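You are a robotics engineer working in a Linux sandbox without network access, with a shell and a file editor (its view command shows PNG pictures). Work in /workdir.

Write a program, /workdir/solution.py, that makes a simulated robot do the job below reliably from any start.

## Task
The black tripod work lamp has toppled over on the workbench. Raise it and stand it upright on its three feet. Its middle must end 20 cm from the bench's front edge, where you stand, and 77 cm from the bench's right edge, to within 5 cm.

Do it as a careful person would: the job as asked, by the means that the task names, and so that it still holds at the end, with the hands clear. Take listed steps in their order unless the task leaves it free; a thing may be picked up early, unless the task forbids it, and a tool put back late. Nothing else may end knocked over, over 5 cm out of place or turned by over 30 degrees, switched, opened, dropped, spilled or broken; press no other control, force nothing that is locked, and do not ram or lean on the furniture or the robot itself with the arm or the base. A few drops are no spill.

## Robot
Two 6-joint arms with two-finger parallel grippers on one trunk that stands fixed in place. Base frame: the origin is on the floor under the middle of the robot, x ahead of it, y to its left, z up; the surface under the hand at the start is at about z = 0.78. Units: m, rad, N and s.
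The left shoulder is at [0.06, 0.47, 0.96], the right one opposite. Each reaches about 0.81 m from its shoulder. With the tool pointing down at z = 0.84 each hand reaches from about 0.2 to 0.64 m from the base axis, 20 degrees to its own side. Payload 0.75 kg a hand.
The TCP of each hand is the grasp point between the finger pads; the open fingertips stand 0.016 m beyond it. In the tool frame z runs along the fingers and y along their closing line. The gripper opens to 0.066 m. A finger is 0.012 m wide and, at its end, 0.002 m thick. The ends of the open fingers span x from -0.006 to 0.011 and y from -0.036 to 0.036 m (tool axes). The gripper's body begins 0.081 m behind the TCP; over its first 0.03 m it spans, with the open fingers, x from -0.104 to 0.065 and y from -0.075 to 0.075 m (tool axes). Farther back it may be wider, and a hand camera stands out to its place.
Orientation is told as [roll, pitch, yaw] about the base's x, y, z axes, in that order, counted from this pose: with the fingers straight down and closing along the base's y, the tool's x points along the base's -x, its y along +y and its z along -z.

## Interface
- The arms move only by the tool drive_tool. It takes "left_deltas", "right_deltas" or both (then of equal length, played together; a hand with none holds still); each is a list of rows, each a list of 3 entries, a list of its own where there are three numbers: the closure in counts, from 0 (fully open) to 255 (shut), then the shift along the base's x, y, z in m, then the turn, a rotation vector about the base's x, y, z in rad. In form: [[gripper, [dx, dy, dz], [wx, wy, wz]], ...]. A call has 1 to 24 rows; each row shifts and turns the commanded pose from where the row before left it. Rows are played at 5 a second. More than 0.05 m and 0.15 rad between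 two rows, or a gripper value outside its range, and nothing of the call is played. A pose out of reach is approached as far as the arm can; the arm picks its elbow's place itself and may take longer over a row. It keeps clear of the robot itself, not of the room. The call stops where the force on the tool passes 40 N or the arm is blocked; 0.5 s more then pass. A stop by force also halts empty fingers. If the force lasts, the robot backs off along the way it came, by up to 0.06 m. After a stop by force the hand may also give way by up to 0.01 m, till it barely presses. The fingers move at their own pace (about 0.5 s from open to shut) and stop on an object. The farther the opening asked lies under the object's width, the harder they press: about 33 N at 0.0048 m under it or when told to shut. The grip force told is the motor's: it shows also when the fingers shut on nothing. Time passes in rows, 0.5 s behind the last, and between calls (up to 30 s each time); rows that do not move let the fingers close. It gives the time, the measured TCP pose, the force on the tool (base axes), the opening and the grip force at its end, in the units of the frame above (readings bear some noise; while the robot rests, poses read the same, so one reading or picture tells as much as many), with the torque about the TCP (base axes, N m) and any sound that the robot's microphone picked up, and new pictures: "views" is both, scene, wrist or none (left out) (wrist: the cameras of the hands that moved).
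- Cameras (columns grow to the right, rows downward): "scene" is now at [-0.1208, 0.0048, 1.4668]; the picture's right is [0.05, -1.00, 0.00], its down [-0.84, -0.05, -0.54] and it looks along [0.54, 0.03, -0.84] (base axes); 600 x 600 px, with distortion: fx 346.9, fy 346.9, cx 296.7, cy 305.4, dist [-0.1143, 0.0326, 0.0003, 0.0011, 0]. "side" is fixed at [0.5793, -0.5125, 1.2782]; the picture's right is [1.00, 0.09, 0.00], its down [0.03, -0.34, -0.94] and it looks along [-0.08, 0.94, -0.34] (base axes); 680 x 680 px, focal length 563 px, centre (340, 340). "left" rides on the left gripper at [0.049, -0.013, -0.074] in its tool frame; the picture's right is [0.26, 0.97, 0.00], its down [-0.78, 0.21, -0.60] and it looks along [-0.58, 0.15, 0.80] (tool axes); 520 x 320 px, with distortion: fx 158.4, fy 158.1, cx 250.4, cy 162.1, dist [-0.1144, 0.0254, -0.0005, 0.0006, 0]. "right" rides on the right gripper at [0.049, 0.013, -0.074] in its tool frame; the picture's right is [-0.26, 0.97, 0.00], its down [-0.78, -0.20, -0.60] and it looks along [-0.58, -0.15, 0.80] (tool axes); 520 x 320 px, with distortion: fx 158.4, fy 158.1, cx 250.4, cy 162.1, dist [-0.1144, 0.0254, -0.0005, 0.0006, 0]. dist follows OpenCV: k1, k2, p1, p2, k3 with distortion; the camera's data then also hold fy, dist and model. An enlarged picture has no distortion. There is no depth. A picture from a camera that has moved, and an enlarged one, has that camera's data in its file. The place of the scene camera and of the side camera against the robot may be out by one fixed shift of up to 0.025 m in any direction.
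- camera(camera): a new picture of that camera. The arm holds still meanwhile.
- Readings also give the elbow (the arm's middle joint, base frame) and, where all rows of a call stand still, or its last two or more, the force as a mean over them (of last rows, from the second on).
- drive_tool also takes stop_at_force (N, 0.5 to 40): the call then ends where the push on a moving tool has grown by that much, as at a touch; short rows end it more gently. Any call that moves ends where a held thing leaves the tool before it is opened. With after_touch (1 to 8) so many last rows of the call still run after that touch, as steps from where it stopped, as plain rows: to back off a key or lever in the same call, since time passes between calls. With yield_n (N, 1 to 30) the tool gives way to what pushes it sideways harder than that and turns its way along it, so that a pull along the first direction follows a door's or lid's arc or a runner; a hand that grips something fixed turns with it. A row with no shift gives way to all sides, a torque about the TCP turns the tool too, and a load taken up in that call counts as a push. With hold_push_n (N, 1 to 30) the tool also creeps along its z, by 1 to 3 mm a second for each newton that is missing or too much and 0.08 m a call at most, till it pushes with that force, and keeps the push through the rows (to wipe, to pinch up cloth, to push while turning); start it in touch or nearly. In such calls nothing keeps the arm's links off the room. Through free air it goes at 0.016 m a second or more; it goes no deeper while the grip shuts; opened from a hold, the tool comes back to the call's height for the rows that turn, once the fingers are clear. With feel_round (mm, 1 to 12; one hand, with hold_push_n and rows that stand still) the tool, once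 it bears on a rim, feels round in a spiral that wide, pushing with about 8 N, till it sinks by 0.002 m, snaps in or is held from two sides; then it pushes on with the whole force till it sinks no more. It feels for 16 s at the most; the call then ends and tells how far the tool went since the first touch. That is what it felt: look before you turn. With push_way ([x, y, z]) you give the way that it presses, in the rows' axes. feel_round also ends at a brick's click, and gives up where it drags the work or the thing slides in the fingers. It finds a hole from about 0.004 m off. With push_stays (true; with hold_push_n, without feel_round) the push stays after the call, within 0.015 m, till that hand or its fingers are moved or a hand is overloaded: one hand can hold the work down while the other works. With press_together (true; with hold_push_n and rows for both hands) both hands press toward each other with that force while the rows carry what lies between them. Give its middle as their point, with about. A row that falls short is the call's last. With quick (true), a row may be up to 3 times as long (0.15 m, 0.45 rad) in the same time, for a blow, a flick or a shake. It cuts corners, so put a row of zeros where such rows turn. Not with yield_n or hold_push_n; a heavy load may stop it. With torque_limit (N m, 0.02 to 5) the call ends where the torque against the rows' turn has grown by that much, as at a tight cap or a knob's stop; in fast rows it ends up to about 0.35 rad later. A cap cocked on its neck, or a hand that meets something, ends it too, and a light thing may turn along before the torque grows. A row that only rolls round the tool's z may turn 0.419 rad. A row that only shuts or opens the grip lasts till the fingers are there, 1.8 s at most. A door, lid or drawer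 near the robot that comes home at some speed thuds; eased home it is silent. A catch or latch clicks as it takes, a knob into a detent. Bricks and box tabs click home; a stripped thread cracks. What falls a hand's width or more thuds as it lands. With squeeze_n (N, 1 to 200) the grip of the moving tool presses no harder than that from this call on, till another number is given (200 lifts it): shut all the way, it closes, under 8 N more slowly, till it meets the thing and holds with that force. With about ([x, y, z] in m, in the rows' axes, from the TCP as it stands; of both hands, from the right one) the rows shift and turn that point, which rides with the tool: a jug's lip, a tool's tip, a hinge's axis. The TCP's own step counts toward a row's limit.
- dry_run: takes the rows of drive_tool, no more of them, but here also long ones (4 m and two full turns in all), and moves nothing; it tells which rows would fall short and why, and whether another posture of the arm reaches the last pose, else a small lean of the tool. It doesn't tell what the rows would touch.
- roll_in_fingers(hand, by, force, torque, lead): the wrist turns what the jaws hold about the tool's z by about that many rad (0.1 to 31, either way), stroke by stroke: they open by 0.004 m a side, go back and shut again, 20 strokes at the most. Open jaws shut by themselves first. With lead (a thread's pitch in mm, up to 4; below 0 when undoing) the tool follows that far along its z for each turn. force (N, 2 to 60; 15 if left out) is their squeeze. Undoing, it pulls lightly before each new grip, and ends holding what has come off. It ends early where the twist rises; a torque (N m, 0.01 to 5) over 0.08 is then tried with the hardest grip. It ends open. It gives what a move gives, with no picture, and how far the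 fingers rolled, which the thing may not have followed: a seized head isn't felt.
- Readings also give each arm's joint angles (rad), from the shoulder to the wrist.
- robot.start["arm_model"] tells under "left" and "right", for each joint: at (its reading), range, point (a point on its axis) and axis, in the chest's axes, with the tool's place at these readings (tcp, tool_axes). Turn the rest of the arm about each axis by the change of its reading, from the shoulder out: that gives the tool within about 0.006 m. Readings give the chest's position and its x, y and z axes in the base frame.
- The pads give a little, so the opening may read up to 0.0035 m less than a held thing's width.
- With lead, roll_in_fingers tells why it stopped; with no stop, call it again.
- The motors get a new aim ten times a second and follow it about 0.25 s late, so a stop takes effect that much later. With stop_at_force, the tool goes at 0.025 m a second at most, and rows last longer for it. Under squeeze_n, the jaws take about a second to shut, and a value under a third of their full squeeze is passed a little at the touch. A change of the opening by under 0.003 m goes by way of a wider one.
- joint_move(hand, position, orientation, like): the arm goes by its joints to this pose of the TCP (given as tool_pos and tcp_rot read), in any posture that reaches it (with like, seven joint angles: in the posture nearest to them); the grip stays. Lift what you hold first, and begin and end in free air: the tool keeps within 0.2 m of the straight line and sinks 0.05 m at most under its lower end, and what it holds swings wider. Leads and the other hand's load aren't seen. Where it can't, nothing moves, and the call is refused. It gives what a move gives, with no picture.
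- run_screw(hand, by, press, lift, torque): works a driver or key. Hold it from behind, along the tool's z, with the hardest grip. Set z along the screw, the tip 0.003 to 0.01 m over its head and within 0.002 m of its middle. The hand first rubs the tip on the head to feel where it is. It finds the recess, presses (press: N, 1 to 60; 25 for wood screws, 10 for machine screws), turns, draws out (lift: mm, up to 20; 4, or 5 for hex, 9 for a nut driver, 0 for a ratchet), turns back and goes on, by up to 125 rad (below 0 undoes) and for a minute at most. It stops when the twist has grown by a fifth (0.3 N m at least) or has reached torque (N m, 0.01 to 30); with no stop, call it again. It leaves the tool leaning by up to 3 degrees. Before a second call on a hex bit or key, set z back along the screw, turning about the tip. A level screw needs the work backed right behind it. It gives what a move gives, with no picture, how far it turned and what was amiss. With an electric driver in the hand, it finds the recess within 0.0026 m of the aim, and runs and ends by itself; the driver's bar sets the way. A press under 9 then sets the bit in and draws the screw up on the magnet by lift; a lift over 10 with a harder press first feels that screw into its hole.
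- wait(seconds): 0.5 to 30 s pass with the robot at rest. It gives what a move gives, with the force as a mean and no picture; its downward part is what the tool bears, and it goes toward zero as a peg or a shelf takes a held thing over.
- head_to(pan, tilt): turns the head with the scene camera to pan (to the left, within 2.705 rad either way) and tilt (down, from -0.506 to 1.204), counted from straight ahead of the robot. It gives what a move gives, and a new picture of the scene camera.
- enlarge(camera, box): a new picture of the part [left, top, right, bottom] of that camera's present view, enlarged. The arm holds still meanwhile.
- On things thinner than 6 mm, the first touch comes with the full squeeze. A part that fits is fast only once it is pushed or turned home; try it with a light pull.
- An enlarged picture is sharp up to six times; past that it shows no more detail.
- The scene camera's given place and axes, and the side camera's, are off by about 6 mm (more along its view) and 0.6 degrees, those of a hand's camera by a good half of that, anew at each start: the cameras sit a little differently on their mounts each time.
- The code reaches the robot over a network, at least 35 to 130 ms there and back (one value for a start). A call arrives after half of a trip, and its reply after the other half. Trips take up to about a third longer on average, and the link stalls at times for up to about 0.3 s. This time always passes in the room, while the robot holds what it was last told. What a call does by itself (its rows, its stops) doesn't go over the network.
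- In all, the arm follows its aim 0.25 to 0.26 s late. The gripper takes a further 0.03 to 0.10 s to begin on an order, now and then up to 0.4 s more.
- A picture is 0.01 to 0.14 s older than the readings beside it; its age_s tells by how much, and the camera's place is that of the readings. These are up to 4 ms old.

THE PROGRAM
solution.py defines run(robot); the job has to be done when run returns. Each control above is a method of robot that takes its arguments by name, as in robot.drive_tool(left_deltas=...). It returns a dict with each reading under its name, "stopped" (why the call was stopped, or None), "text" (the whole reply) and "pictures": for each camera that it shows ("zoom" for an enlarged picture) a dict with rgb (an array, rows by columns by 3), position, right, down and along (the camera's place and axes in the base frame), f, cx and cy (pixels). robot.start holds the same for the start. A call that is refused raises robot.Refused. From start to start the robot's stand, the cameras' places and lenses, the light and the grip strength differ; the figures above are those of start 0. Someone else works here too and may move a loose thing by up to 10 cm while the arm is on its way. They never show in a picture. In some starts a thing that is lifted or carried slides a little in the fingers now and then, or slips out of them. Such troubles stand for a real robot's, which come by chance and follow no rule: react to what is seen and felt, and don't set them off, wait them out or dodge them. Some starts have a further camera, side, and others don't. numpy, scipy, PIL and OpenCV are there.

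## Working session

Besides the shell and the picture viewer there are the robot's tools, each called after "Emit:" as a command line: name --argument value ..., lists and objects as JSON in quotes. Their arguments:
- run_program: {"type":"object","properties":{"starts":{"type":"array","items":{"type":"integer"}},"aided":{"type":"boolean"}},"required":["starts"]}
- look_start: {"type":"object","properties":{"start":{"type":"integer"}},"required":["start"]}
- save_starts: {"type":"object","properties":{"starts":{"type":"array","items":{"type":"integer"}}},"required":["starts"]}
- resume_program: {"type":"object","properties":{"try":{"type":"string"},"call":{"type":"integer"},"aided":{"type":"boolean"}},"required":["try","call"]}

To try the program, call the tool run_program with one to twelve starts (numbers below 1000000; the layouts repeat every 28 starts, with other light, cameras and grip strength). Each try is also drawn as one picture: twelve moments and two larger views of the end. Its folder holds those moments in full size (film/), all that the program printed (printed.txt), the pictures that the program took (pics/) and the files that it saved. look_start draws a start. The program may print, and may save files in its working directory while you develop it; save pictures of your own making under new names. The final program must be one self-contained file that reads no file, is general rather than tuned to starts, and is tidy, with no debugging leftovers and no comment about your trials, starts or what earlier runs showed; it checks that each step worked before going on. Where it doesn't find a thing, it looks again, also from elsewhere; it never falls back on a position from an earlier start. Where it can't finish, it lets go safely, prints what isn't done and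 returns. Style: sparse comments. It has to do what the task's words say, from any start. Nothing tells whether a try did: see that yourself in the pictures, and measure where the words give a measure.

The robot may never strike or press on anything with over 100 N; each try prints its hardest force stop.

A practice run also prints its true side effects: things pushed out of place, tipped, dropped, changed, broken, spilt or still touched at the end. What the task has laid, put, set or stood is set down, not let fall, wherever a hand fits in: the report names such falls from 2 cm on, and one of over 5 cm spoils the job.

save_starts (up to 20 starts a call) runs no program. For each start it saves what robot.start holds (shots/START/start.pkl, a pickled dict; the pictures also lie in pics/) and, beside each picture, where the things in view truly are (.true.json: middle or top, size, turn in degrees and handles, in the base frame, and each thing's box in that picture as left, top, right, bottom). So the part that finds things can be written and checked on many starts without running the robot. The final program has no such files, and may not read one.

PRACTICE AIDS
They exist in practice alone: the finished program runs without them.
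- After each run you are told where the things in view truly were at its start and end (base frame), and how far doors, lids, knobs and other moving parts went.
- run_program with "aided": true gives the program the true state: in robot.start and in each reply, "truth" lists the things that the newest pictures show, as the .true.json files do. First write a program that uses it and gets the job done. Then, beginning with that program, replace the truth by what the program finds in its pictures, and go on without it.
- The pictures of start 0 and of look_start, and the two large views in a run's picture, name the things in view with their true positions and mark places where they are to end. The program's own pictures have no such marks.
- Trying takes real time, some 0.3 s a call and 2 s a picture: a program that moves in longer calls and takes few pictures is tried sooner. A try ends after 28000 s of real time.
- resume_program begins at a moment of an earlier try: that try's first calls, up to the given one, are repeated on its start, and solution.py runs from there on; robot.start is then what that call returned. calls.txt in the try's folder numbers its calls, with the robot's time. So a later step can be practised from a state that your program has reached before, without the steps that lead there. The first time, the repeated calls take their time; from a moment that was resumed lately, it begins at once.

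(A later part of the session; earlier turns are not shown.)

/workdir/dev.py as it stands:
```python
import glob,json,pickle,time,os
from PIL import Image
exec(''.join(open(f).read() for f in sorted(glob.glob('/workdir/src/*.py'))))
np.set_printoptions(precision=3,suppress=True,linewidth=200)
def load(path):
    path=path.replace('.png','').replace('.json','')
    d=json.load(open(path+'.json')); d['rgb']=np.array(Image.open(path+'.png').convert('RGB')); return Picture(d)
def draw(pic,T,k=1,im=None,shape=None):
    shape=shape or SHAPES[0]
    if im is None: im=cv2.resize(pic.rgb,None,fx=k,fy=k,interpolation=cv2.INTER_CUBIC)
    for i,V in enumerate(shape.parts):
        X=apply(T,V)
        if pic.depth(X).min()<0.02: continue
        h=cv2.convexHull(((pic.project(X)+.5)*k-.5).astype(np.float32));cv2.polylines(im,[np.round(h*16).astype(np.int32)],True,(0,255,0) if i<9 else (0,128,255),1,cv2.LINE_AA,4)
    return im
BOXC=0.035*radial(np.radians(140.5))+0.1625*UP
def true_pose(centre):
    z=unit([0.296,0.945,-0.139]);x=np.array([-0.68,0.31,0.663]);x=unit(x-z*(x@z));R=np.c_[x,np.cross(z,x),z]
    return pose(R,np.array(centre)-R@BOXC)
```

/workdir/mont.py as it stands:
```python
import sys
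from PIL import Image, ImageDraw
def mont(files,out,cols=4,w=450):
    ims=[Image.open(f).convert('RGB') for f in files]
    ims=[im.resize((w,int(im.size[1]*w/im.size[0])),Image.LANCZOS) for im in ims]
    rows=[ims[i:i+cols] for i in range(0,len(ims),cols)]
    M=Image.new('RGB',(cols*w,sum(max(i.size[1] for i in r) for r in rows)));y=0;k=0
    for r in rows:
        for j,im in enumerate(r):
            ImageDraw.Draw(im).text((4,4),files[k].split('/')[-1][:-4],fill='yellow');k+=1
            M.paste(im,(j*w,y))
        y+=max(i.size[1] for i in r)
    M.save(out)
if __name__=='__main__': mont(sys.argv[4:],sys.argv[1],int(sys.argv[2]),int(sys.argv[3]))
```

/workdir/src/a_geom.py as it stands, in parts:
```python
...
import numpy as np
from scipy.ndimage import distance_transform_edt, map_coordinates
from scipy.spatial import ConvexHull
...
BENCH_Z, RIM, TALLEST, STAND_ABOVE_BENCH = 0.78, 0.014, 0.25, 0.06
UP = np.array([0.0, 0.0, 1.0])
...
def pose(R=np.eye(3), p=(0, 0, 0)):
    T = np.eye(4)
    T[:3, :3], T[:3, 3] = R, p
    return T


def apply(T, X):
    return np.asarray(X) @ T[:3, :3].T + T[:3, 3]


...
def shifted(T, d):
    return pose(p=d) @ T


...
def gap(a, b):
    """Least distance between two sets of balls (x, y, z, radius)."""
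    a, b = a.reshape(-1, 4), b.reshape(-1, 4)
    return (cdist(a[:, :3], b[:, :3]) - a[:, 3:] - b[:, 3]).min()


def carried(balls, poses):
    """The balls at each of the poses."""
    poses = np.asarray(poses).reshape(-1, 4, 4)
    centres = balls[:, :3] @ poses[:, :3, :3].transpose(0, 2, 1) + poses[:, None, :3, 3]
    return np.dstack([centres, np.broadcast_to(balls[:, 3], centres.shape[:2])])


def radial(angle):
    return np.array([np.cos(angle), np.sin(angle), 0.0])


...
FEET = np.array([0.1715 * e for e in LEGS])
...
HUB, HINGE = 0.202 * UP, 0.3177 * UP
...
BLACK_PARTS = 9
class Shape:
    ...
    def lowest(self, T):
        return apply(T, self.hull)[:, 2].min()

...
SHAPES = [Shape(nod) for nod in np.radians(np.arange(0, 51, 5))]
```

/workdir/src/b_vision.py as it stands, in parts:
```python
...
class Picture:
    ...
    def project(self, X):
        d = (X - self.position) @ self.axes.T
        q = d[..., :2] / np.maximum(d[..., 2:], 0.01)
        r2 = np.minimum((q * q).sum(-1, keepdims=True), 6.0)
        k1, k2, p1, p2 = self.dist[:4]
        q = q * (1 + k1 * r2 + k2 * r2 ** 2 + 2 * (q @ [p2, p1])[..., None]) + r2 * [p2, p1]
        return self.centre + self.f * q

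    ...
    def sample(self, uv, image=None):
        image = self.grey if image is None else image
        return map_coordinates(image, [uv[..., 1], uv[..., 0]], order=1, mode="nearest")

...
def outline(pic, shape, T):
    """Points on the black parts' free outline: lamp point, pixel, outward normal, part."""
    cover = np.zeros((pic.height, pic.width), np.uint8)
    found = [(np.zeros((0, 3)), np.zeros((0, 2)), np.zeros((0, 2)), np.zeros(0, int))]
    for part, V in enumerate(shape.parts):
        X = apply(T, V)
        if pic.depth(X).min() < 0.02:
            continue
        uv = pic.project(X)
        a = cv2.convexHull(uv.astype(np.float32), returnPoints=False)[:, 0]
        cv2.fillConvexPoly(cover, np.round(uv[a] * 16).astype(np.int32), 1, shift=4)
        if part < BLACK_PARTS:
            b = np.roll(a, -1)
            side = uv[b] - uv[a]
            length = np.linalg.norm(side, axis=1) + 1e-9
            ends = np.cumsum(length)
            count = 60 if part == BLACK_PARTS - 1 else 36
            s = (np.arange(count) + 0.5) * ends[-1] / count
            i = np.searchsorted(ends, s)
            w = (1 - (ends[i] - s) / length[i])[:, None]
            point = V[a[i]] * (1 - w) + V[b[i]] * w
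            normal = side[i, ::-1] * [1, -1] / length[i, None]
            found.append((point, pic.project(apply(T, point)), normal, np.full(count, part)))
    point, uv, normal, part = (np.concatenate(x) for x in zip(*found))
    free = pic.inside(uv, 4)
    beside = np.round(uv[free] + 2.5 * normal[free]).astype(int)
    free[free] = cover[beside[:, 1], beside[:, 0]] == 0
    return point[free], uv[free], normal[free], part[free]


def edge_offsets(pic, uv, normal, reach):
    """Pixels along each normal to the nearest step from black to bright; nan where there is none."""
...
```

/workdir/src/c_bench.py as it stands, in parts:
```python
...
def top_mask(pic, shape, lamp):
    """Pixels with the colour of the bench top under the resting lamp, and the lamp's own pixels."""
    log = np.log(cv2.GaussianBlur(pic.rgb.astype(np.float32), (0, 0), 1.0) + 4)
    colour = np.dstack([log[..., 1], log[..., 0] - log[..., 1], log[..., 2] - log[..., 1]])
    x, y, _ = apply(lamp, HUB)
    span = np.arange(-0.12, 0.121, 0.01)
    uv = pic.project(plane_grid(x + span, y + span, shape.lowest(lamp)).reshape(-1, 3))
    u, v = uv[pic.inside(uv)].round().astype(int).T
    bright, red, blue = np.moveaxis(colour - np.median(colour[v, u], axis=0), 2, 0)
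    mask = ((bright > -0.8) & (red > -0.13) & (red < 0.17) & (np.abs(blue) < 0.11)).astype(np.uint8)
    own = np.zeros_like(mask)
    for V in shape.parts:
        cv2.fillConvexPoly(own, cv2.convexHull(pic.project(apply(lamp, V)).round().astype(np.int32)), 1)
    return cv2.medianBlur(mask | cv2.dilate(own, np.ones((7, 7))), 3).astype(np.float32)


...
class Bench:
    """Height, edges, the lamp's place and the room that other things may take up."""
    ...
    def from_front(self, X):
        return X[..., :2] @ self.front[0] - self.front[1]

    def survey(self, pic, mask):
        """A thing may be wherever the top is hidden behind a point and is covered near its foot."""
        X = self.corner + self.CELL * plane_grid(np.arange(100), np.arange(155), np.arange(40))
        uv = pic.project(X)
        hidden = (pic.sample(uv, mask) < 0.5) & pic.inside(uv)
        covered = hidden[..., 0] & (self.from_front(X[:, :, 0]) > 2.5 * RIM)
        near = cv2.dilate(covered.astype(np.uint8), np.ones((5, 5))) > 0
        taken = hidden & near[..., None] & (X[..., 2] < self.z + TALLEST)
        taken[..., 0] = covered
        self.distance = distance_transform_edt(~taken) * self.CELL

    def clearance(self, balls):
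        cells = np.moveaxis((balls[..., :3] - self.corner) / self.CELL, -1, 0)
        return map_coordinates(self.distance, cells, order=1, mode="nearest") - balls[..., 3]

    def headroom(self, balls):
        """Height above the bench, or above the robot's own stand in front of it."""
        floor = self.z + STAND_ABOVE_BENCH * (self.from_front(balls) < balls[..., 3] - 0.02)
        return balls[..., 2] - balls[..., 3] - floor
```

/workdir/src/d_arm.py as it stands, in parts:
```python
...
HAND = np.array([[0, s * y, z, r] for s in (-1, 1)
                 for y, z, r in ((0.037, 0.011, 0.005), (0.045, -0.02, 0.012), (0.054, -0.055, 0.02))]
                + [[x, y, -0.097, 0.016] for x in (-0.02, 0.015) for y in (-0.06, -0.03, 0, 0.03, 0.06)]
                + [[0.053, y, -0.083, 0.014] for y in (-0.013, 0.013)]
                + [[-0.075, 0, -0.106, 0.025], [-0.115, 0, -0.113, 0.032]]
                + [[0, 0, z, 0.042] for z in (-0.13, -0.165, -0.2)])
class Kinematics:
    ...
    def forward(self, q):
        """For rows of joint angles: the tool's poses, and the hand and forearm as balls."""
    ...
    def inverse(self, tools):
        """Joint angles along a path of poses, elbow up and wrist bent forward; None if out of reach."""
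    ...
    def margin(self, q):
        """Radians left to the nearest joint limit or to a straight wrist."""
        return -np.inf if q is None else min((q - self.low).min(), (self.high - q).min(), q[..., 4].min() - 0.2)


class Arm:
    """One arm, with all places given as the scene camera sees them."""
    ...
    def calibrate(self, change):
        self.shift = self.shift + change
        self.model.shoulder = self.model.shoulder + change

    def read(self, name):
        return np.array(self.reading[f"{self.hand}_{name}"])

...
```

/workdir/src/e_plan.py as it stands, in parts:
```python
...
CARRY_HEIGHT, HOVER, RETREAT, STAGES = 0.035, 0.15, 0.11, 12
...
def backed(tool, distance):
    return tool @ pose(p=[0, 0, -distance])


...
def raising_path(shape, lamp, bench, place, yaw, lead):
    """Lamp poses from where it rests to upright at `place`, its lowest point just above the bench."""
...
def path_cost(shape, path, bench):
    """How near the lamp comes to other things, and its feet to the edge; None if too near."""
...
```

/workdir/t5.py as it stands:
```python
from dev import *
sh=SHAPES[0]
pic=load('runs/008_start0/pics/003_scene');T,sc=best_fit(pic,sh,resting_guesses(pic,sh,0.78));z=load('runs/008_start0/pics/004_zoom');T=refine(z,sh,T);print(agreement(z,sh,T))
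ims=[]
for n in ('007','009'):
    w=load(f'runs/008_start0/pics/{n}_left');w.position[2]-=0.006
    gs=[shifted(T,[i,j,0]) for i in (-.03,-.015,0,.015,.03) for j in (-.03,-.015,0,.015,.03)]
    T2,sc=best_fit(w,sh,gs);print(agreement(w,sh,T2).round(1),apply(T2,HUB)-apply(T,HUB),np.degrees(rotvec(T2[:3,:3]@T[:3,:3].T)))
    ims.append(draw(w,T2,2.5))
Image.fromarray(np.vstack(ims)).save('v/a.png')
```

View /workdir/v/a.png

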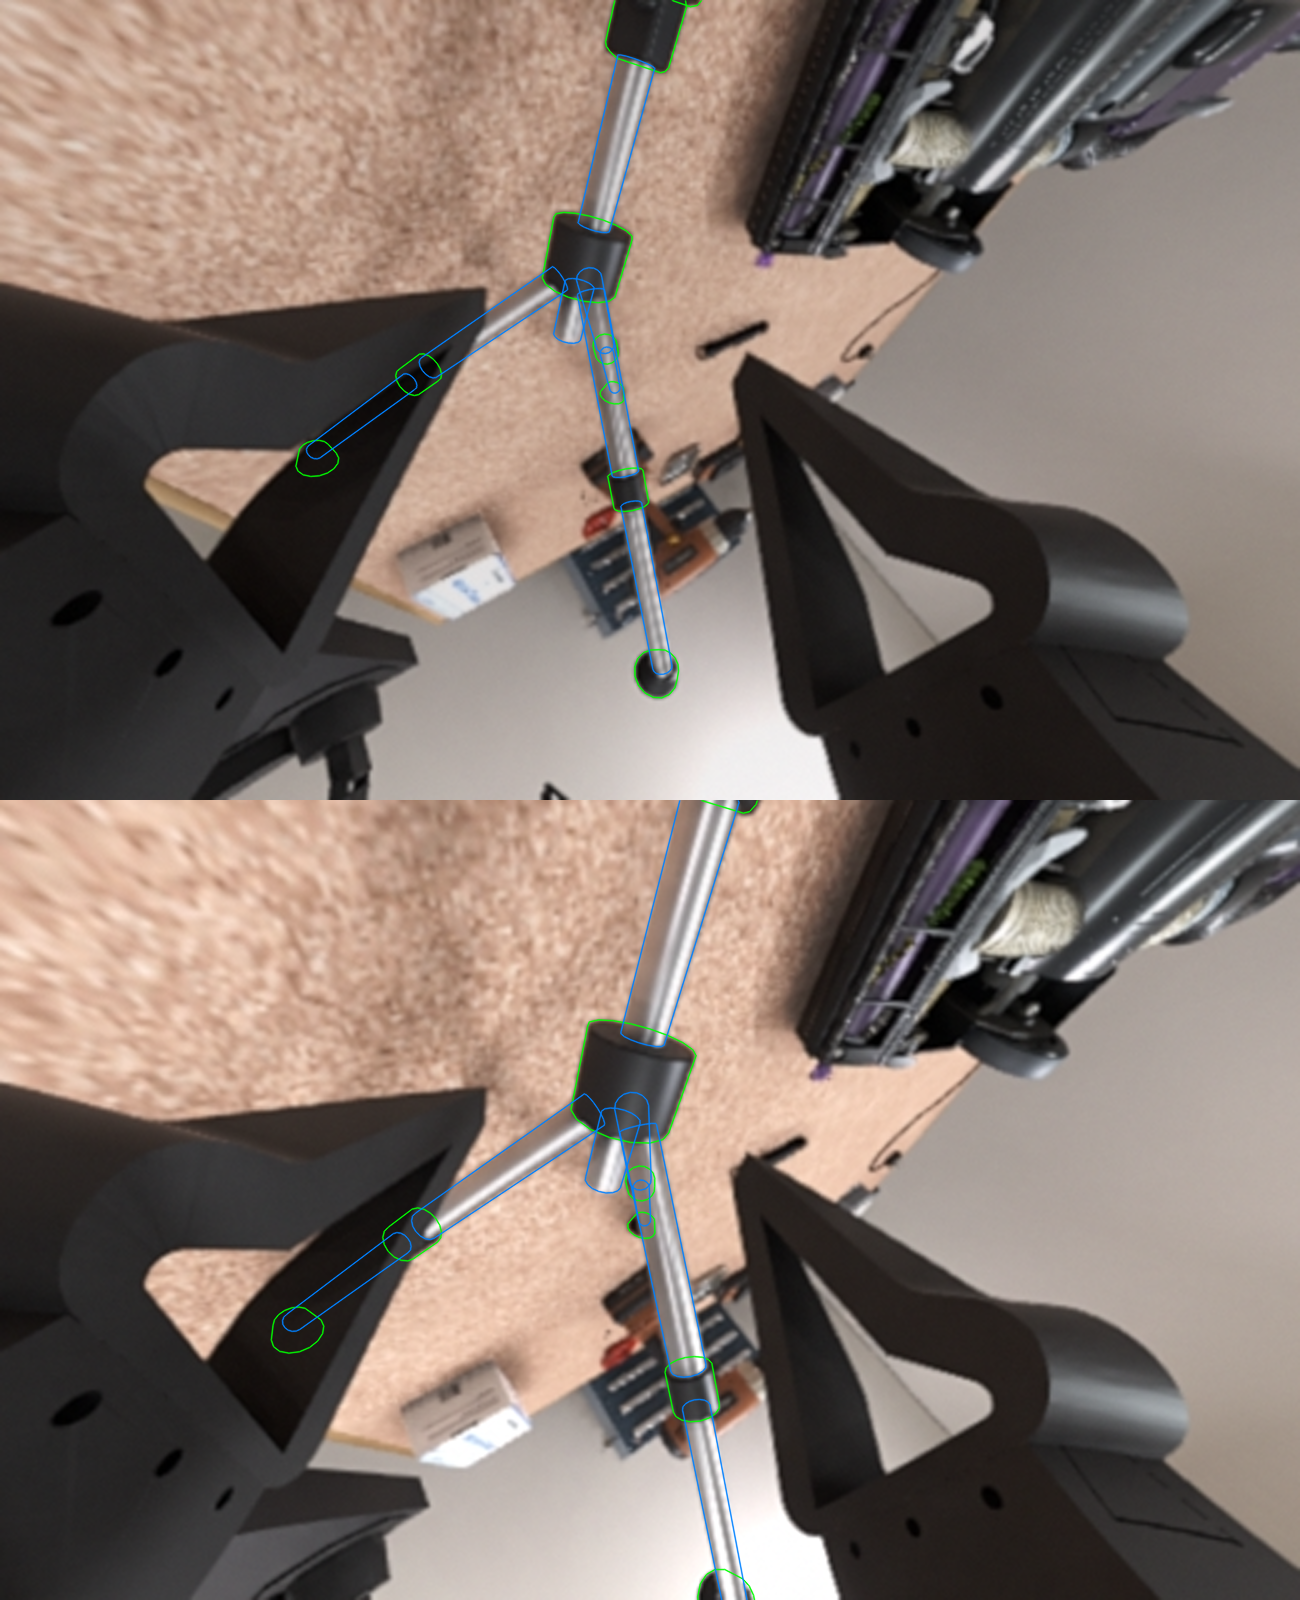

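```bash
cd /workdir && cat > t6.py <<'E'
from dev import *
sh=SHAPES[0]
for x in (-UP,UP):
  for a in (48,40.5,33,25.5,18,3,-12):
    z=-radial(np.radians(a));G=pose(np.c_[x,np.cross(z,x),z],HUB+0.002*UP+0.003*z)
    B=carried(HAND,[backed(G,d) for d in (0,0.03,0.06,0.09)])
    g=np.array([[gap(b,sh.balls) for b in BB] for BB in B])
    print(x[2],a,(g.min(0)*1000).round().astype(int),g[:,6:].min(1).argmin())
print(HAND)
E
python t6.py; ls v | head -50; python mont.py v/a.png 3 600 runs/006_start0/pics/017_side.png runs/006_start0/pics/034_side.png runs/006_start0/pics/049_side.png runs/006_start0/pics/015_left.png runs/006_start0/pics/032_left.png runs/006_start0/pics/033_zoom.png
```

```text
-1.0 48 [12 13 32 12 13 32 75 62 58 62 75 63 45 38 45 63  8  8 63 42 47 71 94] 0
-1.0 40.5 [12 13 32 12 13 32 75 62 58 62 75 59 43 39 49 67  5 12 60 39 48 72 95] 0
-1.0 33 [12 13 32 12 13 32 75 62 58 62 75 56 42 41 53 72  6 18 57 35 50 75 98] 0
-1.0 25.5 [ 12  13  32  12  13  32  75  62  58  62  75  53  42  44  57  73  10  25  55  33  52  80 103] 0
-1.0 18 [ 12  13  32  12  13  32  75  62  58  62  75  52  44  48  60  73  15  32  53  31  56  84 110] 0
-1.0 3 [ 12  13  31  12  13  32  75  62  58  62  75  54  50  55  61  69  29  44  52  28  62  94 125] 0
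-1.0 -12 [ 12  13  32  12  13  32  75  62  58  62  75  60  58  56  58  60  41  41  52  29  62  97 132] 0
1.0 48 [ 12  13  32  12  13  32  60  42  35  42  60  74  61  57  61  74  58  58  -6 -29  47  71  94] 0
1.0 40.5 [ 12  13  32  12  13  32  65  46  36  40  56  74  61  57  61  74  58  58  -4 -21  48  72  95] 0
1.0 33 [12 13 32 12 13 32 70 50 38 39 52 74 61 57 61 74 58 58  3 -9 50 75 98] 0
1.0 25.5 [ 12  13  32  12  13  32  74  55  41  39  49  74  61  57  61  73  58  58  12   1  52  80 103] 0
1.0 18 [ 12  13  32  12  13  32  74  59  45  41  48  74  61  57  61  72  58  58  22  13  56  84 110] 0
1.0 3 [ 12  13  32  12  13  31  67  61  53  47  50  74  61  57  61  73  58  58  40  36  62  94 125] 0
1.0 -12 [ 12  13  32  12  13  32  58  56  57  56  58  74  61  57  61  74  58  58  57  58  62  97 132] 0
[[ 0.    -0.037  0.011  0.005]
 [ 0.    -0.045 -0.02   0.012]
 [ 0.    -0.054 -0.055  0.02 ]
 [ 0.     0.037  0.011  0.005]
 [ 0.     0.045 -0.02   0.012]
 [ 0.     0.054 -0.055  0.02 ]
 [-0.02  -0.06  -0.097  0.016]
 [-0.02  -0.03  -0.097  0.016]
 [-0.02   0.    -0.097  0.016]
 [-0.02   0.03  -0.097  0.016]
 [-0.02   0.06  -0.097  0.016]
 [ 0.015 -0.06  -0.097  0.016]
 [ 0.015 -0.03  -0.097  0.016]
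 [ 0.015  0.    -0.097  0.016]
 [ 0.015  0.03  -0.097  0.016]
 [ 0.015  0.06  -0.097  0.016]
 [ 0.053 -0.013 -0.083  0.014]
 [ 0.053  0.013 -0.083  0.014]
 [-0.075  0.    -0.106  0.025]
 [-0.115  0.    -0.113  0.032]
 [ 0.     0.    -0.13   0.042]
 [ 0.     0.    -0.165  0.042]
 [ 0.     0.    -0.2    0.042]]
a.png
k03.png
k06.png
k13.png
k21.png
k34.png
m0.png
m1.png
m2.png
o0.png
o00.png
o01.png
o02.png
o03.png
o04.png
o05.png
o06.png
o07.png
o08.png
o09.png
o1.png
o10.png
o11.png
o12.png
o2.png
o3.png
o4.png
o5.png
o6.png
o7.png
o8.png
z.png
```

View /workdir/v/a.png

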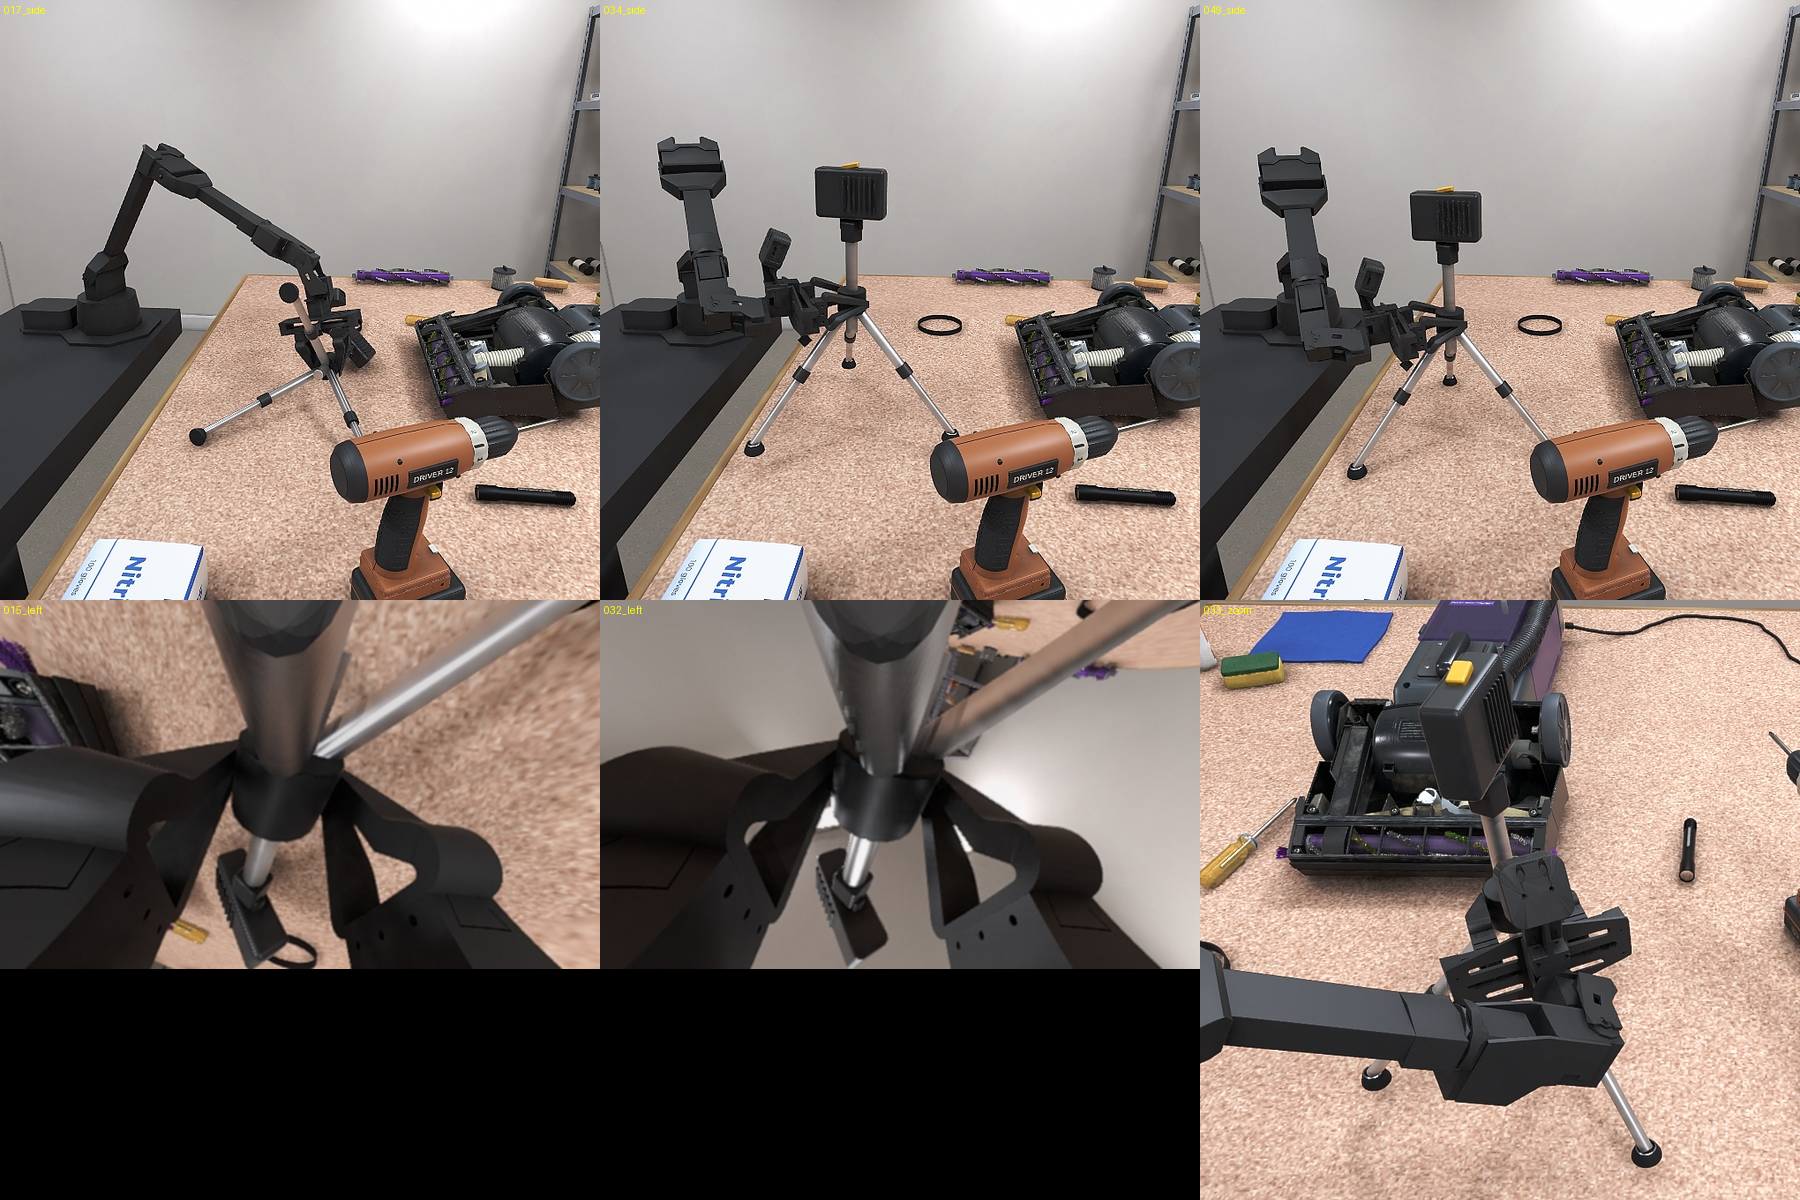

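```bash
cd /workdir && cat > t7.py <<'E'
from dev import *
class R: start=pickle.load(open('shots/3/start.pkl','rb'))
arms=[Arm(R,'left'),Arm(R,'right')];sh=SHAPES[0]
z,f,r,D,T=pickle.load(open('bench0.pkl','rb'));B=Bench(z,f,r);B.distance=D
for a in arms: a.calibrate([0.015,0.013,-0.006])
print(arms[0].model.low,arms[0].model.high)
paths=[]
for lead in (1,2):
  for yaw in np.arange(-180,180,10):
    p=raising_path(sh,T,B,B.goal,np.radians(yaw),lead);c=path_cost(sh,p,B)
    if c is not None: paths.append((yaw,lead,c,p))
print([(int(y),l,round(c,2)) for y,l,c,p in paths])
for arm in arms:
 for x in (-UP,UP):
  for a in np.arange(-27,130,7.5):
    zz=-radial(np.radians(a));G=pose(np.c_[x,np.cross(zz,x),zz],HUB+0.002*UP+0.003*zz)
    app=[backed(T@G,d) for d in (HOVER,HOVER/2,0)]
    res=[]
    for y,l,c,p in paths:
        land=shifted(p[-1]@G,-CARRY_HEIGHT*UP)
        q=arm.model.inverse([*app,*(p@G),land,backed(land,RETREAT)])
        m=arm.model.margin(q)
        if m>-0.2:
            b=arm.model.forward(q)[1]
            res.append((m-0.3*c,m,y,l,c,B.headroom(b).min(),B.clearance(b).min(),q[:,4].min(),q[:,4].max(),q[:,2].max()))
    if res: print(arm.hand,x[2],a,np.array(max(res)).round(2)[1:])
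E
python t7.py
```

```text
[-3.054 -1.815  0.035 -3.054 -1.833 -3.054] [3.054 1.222 3.107 3.054 2.199 3.054]
[(70, 1, np.float64(0.93)), (80, 1, np.float64(0.46)), (90, 1, np.float64(0.13)), (100, 1, np.float64(0.02)), (110, 1, 0.0), (120, 1, 0.0), (130, 1, np.float64(0.05)), (140, 1, np.float64(0.17)), (150, 1, np.float64(0.28)), (160, 1, np.float64(0.35)), (170, 1, np.float64(0.34)), (10, 2, np.float64(1.0)), (70, 2, np.float64(0.55)), (80, 2, np.float64(0.25)), (90, 2, np.float64(0.04)), (100, 2, 0.0), (110, 2, 0.0), (120, 2, 0.0), (130, 2, np.float64(0.05)), (140, 2, np.float64(0.17)), (150, 2, np.float64(0.28)), (160, 2, np.float64(0.35)), (170, 2, np.float64(0.34))]
left -1.0 3.0 [-0.13 10.    2.    1.    0.03  0.04  0.07  1.92  2.25]
left -1.0 10.5 [ 0.02 10.    2.    1.    0.04  0.03  0.22  2.02  2.08]
left -1.0 18.0 [ 0.06 10.    2.    1.    0.04  0.01  0.43  2.14  1.89]
left 1.0 -27.0 [-0.08 10.    2.    1.   -0.    0.08  0.69  1.55  2.7 ]
left 1.0 3.0 [-0.17 10.    2.    1.   -0.    0.06  0.07  1.92  2.25]
left 1.0 10.5 [ 0.02 10.    2.    1.    0.04  0.05  0.22  2.02  2.08]
left 1.0 18.0 [ 0.06 10.    2.    1.    0.04  0.03  0.43  2.14  1.89]
left 1.0 40.5 [  0.14 170.     2.     0.34   0.05  -0.04   0.83   2.06   2.05]
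left 1.0 48.0 [  0.25 170.     2.     0.34   0.06  -0.04   0.91   1.95   2.05]
```

```bash
cd /workdir && cat > t8.py <<'E'
from dev import *
sh=SHAPES[0]
z,f,r,D,T=pickle.load(open('bench0.pkl','rb'));B=Bench(z,f,r);B.distance=D
for yaw in (-60,-40,-30,-10,0):
  for lead in (1,2):
    p=raising_path(sh,T,B,B.goal,np.radians(yaw),lead)
    landing = shifted(p[-1], -CARRY_HEIGHT * UP)
    balls=carried(sh.balls,[*p,landing]);c=B.clearance(balls);k=np.unravel_index(c.argmin(),c.shape)
    print(yaw,lead,(c.min(1)*1000).round().astype(int),balls[k].round(2),'edge',B.from_front(apply(landing,FEET)).min().round(3))
h=(B.distance==0).sum(2);im=cv2.cvtColor(cv2.resize((np.clip(h*10+40*(h>0),0,255)).astype(np.uint8)[::-1,::-1],None,fx=7,fy=7,interpolation=0),cv2.COLOR_GRAY2RGB)
def px(X): return (int((155-0.5-(X[1]+0.6)/0.01)*7),int((100-0.5-(X[0]-0.1)/0.01)*7))
p=raising_path(sh,T,B,B.goal,np.radians(-30),1)
for P,c in ((p[0],(0,255,0)),(p[6],(255,255,0)),(p[-1],(255,0,0))):
    for b in carried(sh.balls,P)[0]: cv2.circle(im,px(b),int(b[3]*700),c,1)
pic=load('runs/006_start0/pics/004_scene');m=top_mask(pic,sh,T)
o=pic.rgb.copy();o[m<0.5]=o[m<0.5]//2+np.array([0,0,120],np.uint8)
o=cv2.resize(o,(700,700))
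Image.fromarray(np.hstack([im,o])).save('v/a.png')
E
python t8.py
```

```text
-60 1 [  7 -21 -21  -2  17  40  72 104 141 142 127 114 103 102] [0.64 0.44 0.91 0.02] edge 0.029
-60 2 [  7  -9 -21 -21 -21 -21 -21   1  54 105 123 110 103 102] [0.77 0.39 0.86 0.02] edge 0.029
-40 1 [  7 -21 -21 -13  16  49  84 120 151 160 169 166 159 158] [0.63 0.45 0.91 0.02] edge 0.047
-40 2 [  7 -12   0 -15 -21 -21 -21   0  49 102 154 163 159 158] [0.76 0.42 0.91 0.02] edge 0.047
-30 1 [  7 -21 -21 -12   3  36  74 110 144 145 151 165 179 182] [0.62 0.45 0.91 0.02] edge 0.064
-30 2 [  7 -20 -16  -9  -5  -1   1  24  65 109 158 165 179 182] [0.63 0.44 0.89 0.02] edge 0.064
-10 1 [  7 -21 -21 -20  -1  31  65  99 133 124 122 131 140 148] [0.61 0.45 0.91 0.02] edge 0.09
-10 2 [  7  -3 -10 -21 -21 -21 -18   6  42  88 140 129 140 148] [0.62 0.46 0.9  0.02] edge 0.09
0 1 [  7 -20 -21 -16  -2  31  66 101 127 121 117 120 128 135] [0.62 0.45 0.94 0.02] edge 0.065
0 2 [  7   8   3  -7 -14 -18   0  16  48  93 134 121 128 135] [0.61 0.47 0.94 0.02] edge 0.065
```

View /workdir/v/a.png

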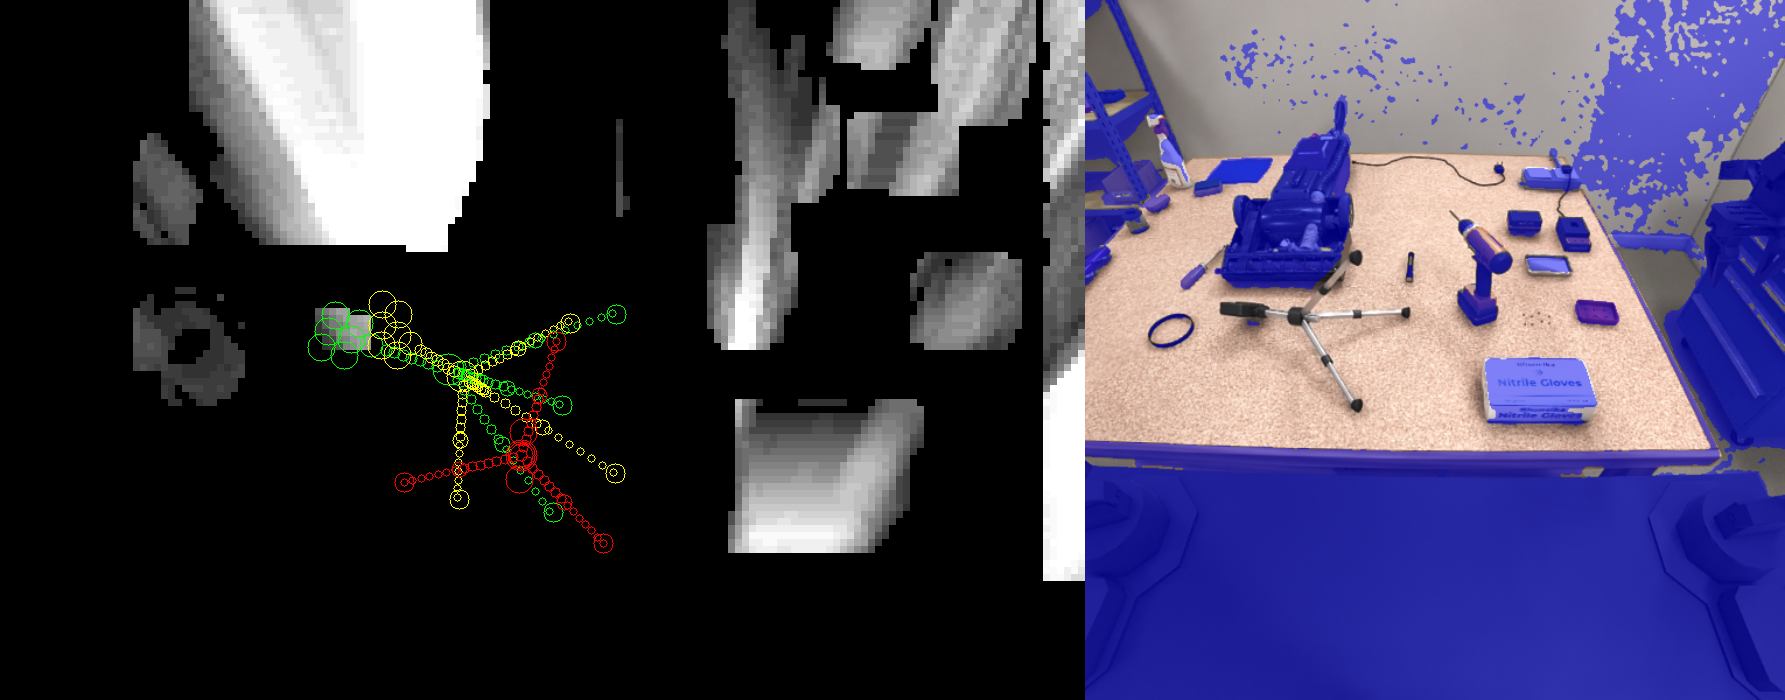

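```bash
cd /workdir && python - <<'E'
s=open('src/a_geom.py').read()
s=s.replace("from scipy.ndimage import distance_transform_edt, map_coordinates","from scipy.ndimage import binary_propagation, distance_transform_edt, map_coordinates")
open('src/a_geom.py','w').write(s)

s=open('src/c_bench.py').read()
s=s.replace('''    """Pixels with the colour of the bench top under the resting lamp, and the lamp's own pixels."""''','''    """Pixels with the colour of the bench top under the resting lamp, and those of the lamp and its shadow."""''')
s=s.replace('''    x, y, _ = apply(lamp, HUB)
''','''    x, y, z = *apply(lamp, HUB)[:2], shape.lowest(lamp)
''').replace("y + span, shape.lowest(lamp))","y + span, z)")
s=s.replace('''        cv2.fillConvexPoly(own, cv2.convexHull(pic.project(apply(lamp, V)).round().astype(np.int32)), 1)
''','''        for X in (apply(lamp, V), apply(lamp, V) * [1, 1, 0] + z * UP):
            cv2.fillConvexPoly(own, cv2.convexHull(pic.project(X).round().astype(np.int32)), 1)
''')
s=s.replace('''        taken = hidden & near[..., None] & (X[..., 2] < self.z + TALLEST)
        taken[..., 0] = covered
''','''        possible = hidden & near[..., None] & (X[..., 2] < self.z + TALLEST)
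        possible[..., 0] = covered
        taken = binary_propagation(possible & (X[..., 2] == self.z), mask=possible)
''')
open('src/c_bench.py','w').write(s)

s=open('src/b_vision.py').read()
s=s.replace('''    cover = np.zeros((pic.height, pic.width), np.uint8)
''','''    cover = np.zeros((pic.height, pic.width), np.uint8)
''').replace('''np.round(uv[a] * 16).astype(np.int32), 1, shift=4)''','''np.round(uv[a] * 16).astype(np.int32), 1 + (part >= BLACK_PARTS), shift=4)''')
s=s.replace('''    beside = np.round(uv[free] + 2.5 * normal[free]).astype(int)
    free[free] = cover[beside[:, 1], beside[:, 0]] == 0
''','''    outside, inside = (cover[tuple(np.round(uv[free] + s * normal[free]).astype(int).T[::-1])] for s in (2.5, -2))
    free[free] = (outside == 0) & (inside < 2)
''')
open('src/b_vision.py','w').write(s)
E
python t4.py; python t5.py; python t7.py
```

```text
6.565546218487395
(array([ 1.   , -0.012]), np.float64(0.25354645144900734)) (array([0.004, 1.   ]), np.float64(-0.5798808307789196)) [0.456 0.188]
[(3, np.float64(-1.0), np.float64(0.028)), (3, np.float64(1.0), np.float64(0.036)), (10, np.float64(-1.0), np.float64(0.022)), (10, np.float64(1.0), np.float64(0.024)), (18, np.float64(-1.0), np.float64(0.015)), (18, np.float64(1.0), np.float64(0.013)), (78, np.float64(-1.0), np.float64(0.015)), (78, np.float64(1.0), np.float64(0.013)), (86, np.float64(-1.0), np.float64(0.022)), (86, np.float64(1.0), np.float64(0.024)), (93, np.float64(-1.0), np.float64(0.029)), (93, np.float64(1.0), np.float64(0.036)), (101, np.float64(-1.0), np.float64(0.035)), (101, np.float64(1.0), np.float64(0.047)), (108, np.float64(-1.0), np.float64(0.041)), (108, np.float64(1.0), np.float64(0.056)), (115, np.float64(-1.0), np.float64(0.035)), (115, np.float64(1.0), np.float64(0.047)),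 (123, np.float64(-1.0), np.float64(0.029)), (123, np.float64(1.0), np.float64(0.036)), (130, np.float64(-1.0), np.float64(0.022)), (130, np.float64(1.0), np.float64(0.024)), (138, np.float64(-1.0), np.float64(0.015)), (138, np.float64(1.0), np.float64(0.013))]
0.1874408721923828
left [ 0.436 -0.257 -0.863] -1.0 [ 0.84   0.542 -0.   ] [[0.362 0.043]
 [0.612 0.204]
 [0.347 0.34 ]] [[ 0.26  0.43  1.68  0.27  0.53  1.36]
 [ 0.3   0.37  1.67  0.    0.59  1.55]
 [ 0.35  0.32  1.65 -0.23  0.66  1.68]
 [ 0.4   0.28  1.64 -0.42  0.75  1.79]
 [ 0.47  0.26  1.63 -0.6   0.83  1.87]
 [ 0.54  0.24  1.63 -0.76  0.92  1.94]
 [ 0.62  0.24  1.63 -0.91  1.01  2.  ]
 [ 0.7   0.25  1.64 -1.05  1.1   2.05]
 [ 0.78  0.27  1.66 -1.17  1.2   2.1 ]
 [ 0.85  0.31  1.67 -1.28  1.3   2.14]
 [ 0.93  0.36  1.69 -1.38  1.41  2.17]
 [ 0.99  0.43  1.7  -1.46  1.51  2.2 ]
 [ 1.06  0.51  1.71 -1.54  1.62  2.22]]
[1.    0.8   0.929 0.556 0.476 1.    1.    0.429 0.611]
[0.7 0.  0.1 0.6 0.  0.  0.9 1.  0. ] [-0.017 -0.011 -0.008] [ 1.529  0.041 -1.105]
[ 0.3  0.9  0.  -0.3  0.   0.4  0.4  0.1  0. ] [-0.016 -0.014 -0.007] [ 0.959 -0.61  -0.995]
[-3.054 -1.815  0.035 -3.054 -1.833 -3.054] [3.054 1.222 3.107 3.054 2.199 3.054]
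[(-50, 1, np.float64(0.78)), (-40, 1, np.float64(0.38)), (-30, 1, np.float64(0.1)), (-20, 1, np.float64(0.0)), (-10, 1, 0.0), (0, 1, np.float64(0.08)), (10, 1, np.float64(0.32)), (70, 1, np.float64(0.55)), (80, 1, np.float64(0.25)), (90, 1, np.float64(0.04)), (100, 1, 0.0), (110, 1, 0.0), (120, 1, 0.0), (130, 1, np.float64(0.05)), (140, 1, np.float64(0.17)), (150, 1, np.float64(0.28)), (160, 1, np.float64(0.35)), (170, 1, np.float64(0.34)), (-150, 2, np.float64(0.6)), (-20, 2, np.float64(0.18)), (-10, 2, 0.0), (0, 2, np.float64(0.08)), (10, 2, np.float64(0.32)), (70, 2, np.float64(0.55)), (80, 2, np.float64(0.25)), (90, 2, np.float64(0.04)), (100, 2, 0.0), (110, 2, 0.0), (120, 2, 0.0), (130, 2, np.float64(0.05)), (140, 2, np.float64(0.17)), (150, 2, np.float64(0.28)), (160, 2, np.float64(0.35)), (170, 2, np.float64(0.34))]
left -1.0 -19.5 [ -0.05 -50.     1.     0.78   0.03   0.13   0.28   1.21   2.77]
left -1.0 -4.5 [ -0.12 -20.     2.     0.18   0.03   0.12   0.08   1.46   2.41]
left -1.0 3.0 [ -0.11 -10.     2.     0.     0.03   0.13   0.09   1.65   2.25]
left -1.0 10.5 [  0.02 -10.     2.     0.     0.04   0.13   0.22   1.74   2.08]
left -1.0 18.0 [  0.23 -10.     2.     0.     0.04   0.12   0.43   1.84   1.89]
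left -1.0 25.5 [  0.43 -30.     1.     0.1    0.04   0.12   0.63   1.67   1.91]
left -1.0 33.0 [  0.56 -40.     1.     0.38   0.05   0.11   0.83   1.64   1.97]
left -1.0 40.5 [  0.59 -50.     1.     0.78   0.05   0.1    1.04   1.61   2.03]
left -1.0 48.0 [  0.5  -50.     1.     0.78   0.06   0.08   1.25   1.7    1.87]
left 1.0 -27.0 [ -0.08 -10.     1.     0.    -0.     0.14   0.53   1.35   2.7 ]
left 1.0 -19.5 [ -0.05 -50.     1.     0.78   0.03   0.13   0.28   1.21   2.77]
left 1.0 3.0 [ -0.18 -10.     2.     0.    -0.     0.13   0.09   1.65   2.25]
left 1.0 10.5 [  0.02 -10.     2.     0.    -0.     0.13   0.22   1.74   2.08]
left 1.0 18.0 [  0.23 -10.     2.     0.    -0.     0.12   0.43   1.84   1.89]
left 1.0 25.5 [  0.43 -30.     1.     0.1   -0.     0.12   0.63   1.67   1.91]
left 1.0 33.0 [  0.56 -40.     1.     0.38  -0.     0.11   0.83   1.64   1.97]
left 1.0 40.5 [  0.59 -50.     1.     0.78  -0.     0.1    1.04   1.61   2.03]
left 1.0 48.0 [  0.5  -50.     1.     0.78  -0.     0.09   1.25   1.7    1.87]
```

```bash
cd /workdir && cat >> dev.py <<'E'
def dots(pic,T,k=2,shape=None):
    shape=shape or SHAPES[0]
    im=cv2.resize(pic.rgb,None,fx=k,fy=k,interpolation=cv2.INTER_CUBIC)
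    point, uv, normal, part = outline(pic, shape, T)
    scale = pic.scale(apply(T, point))
    slack = np.maximum(0.0012 * scale, 0.9)
    off=edge_offsets(pic, uv, normal, 2 * slack)
    confirmed = np.abs(off) < slack
    refuted = pic.sample(uv - np.maximum(0.004 * scale, 1.5)[:, None] * normal) > 0.55
    for p,c,r,o in zip(uv,confirmed,refuted,off):
        cv2.circle(im,tuple(np.round((p+.5)*k-.5).astype(int)),2,(255,0,0) if r else (0,255,0) if c else (255,255,0) if np.isfinite(o) else (0,128,255),-1)
    return im
E
sed -i 's/ims.append(draw(w,T2,2.5))/ims.append(dots(w,T2,2.5))/' t5.py; python t5.py
```

```text
[1.    0.8   0.929 0.556 0.476 1.    1.    0.429 0.611]
[0.7 0.  0.1 0.6 0.  0.  0.9 1.  0. ] [-0.017 -0.011 -0.008] [ 1.529  0.041 -1.105]
[ 0.3  0.9  0.  -0.3  0.   0.4  0.4  0.1  0. ] [-0.016 -0.014 -0.007] [ 0.959 -0.61  -0.995]
```

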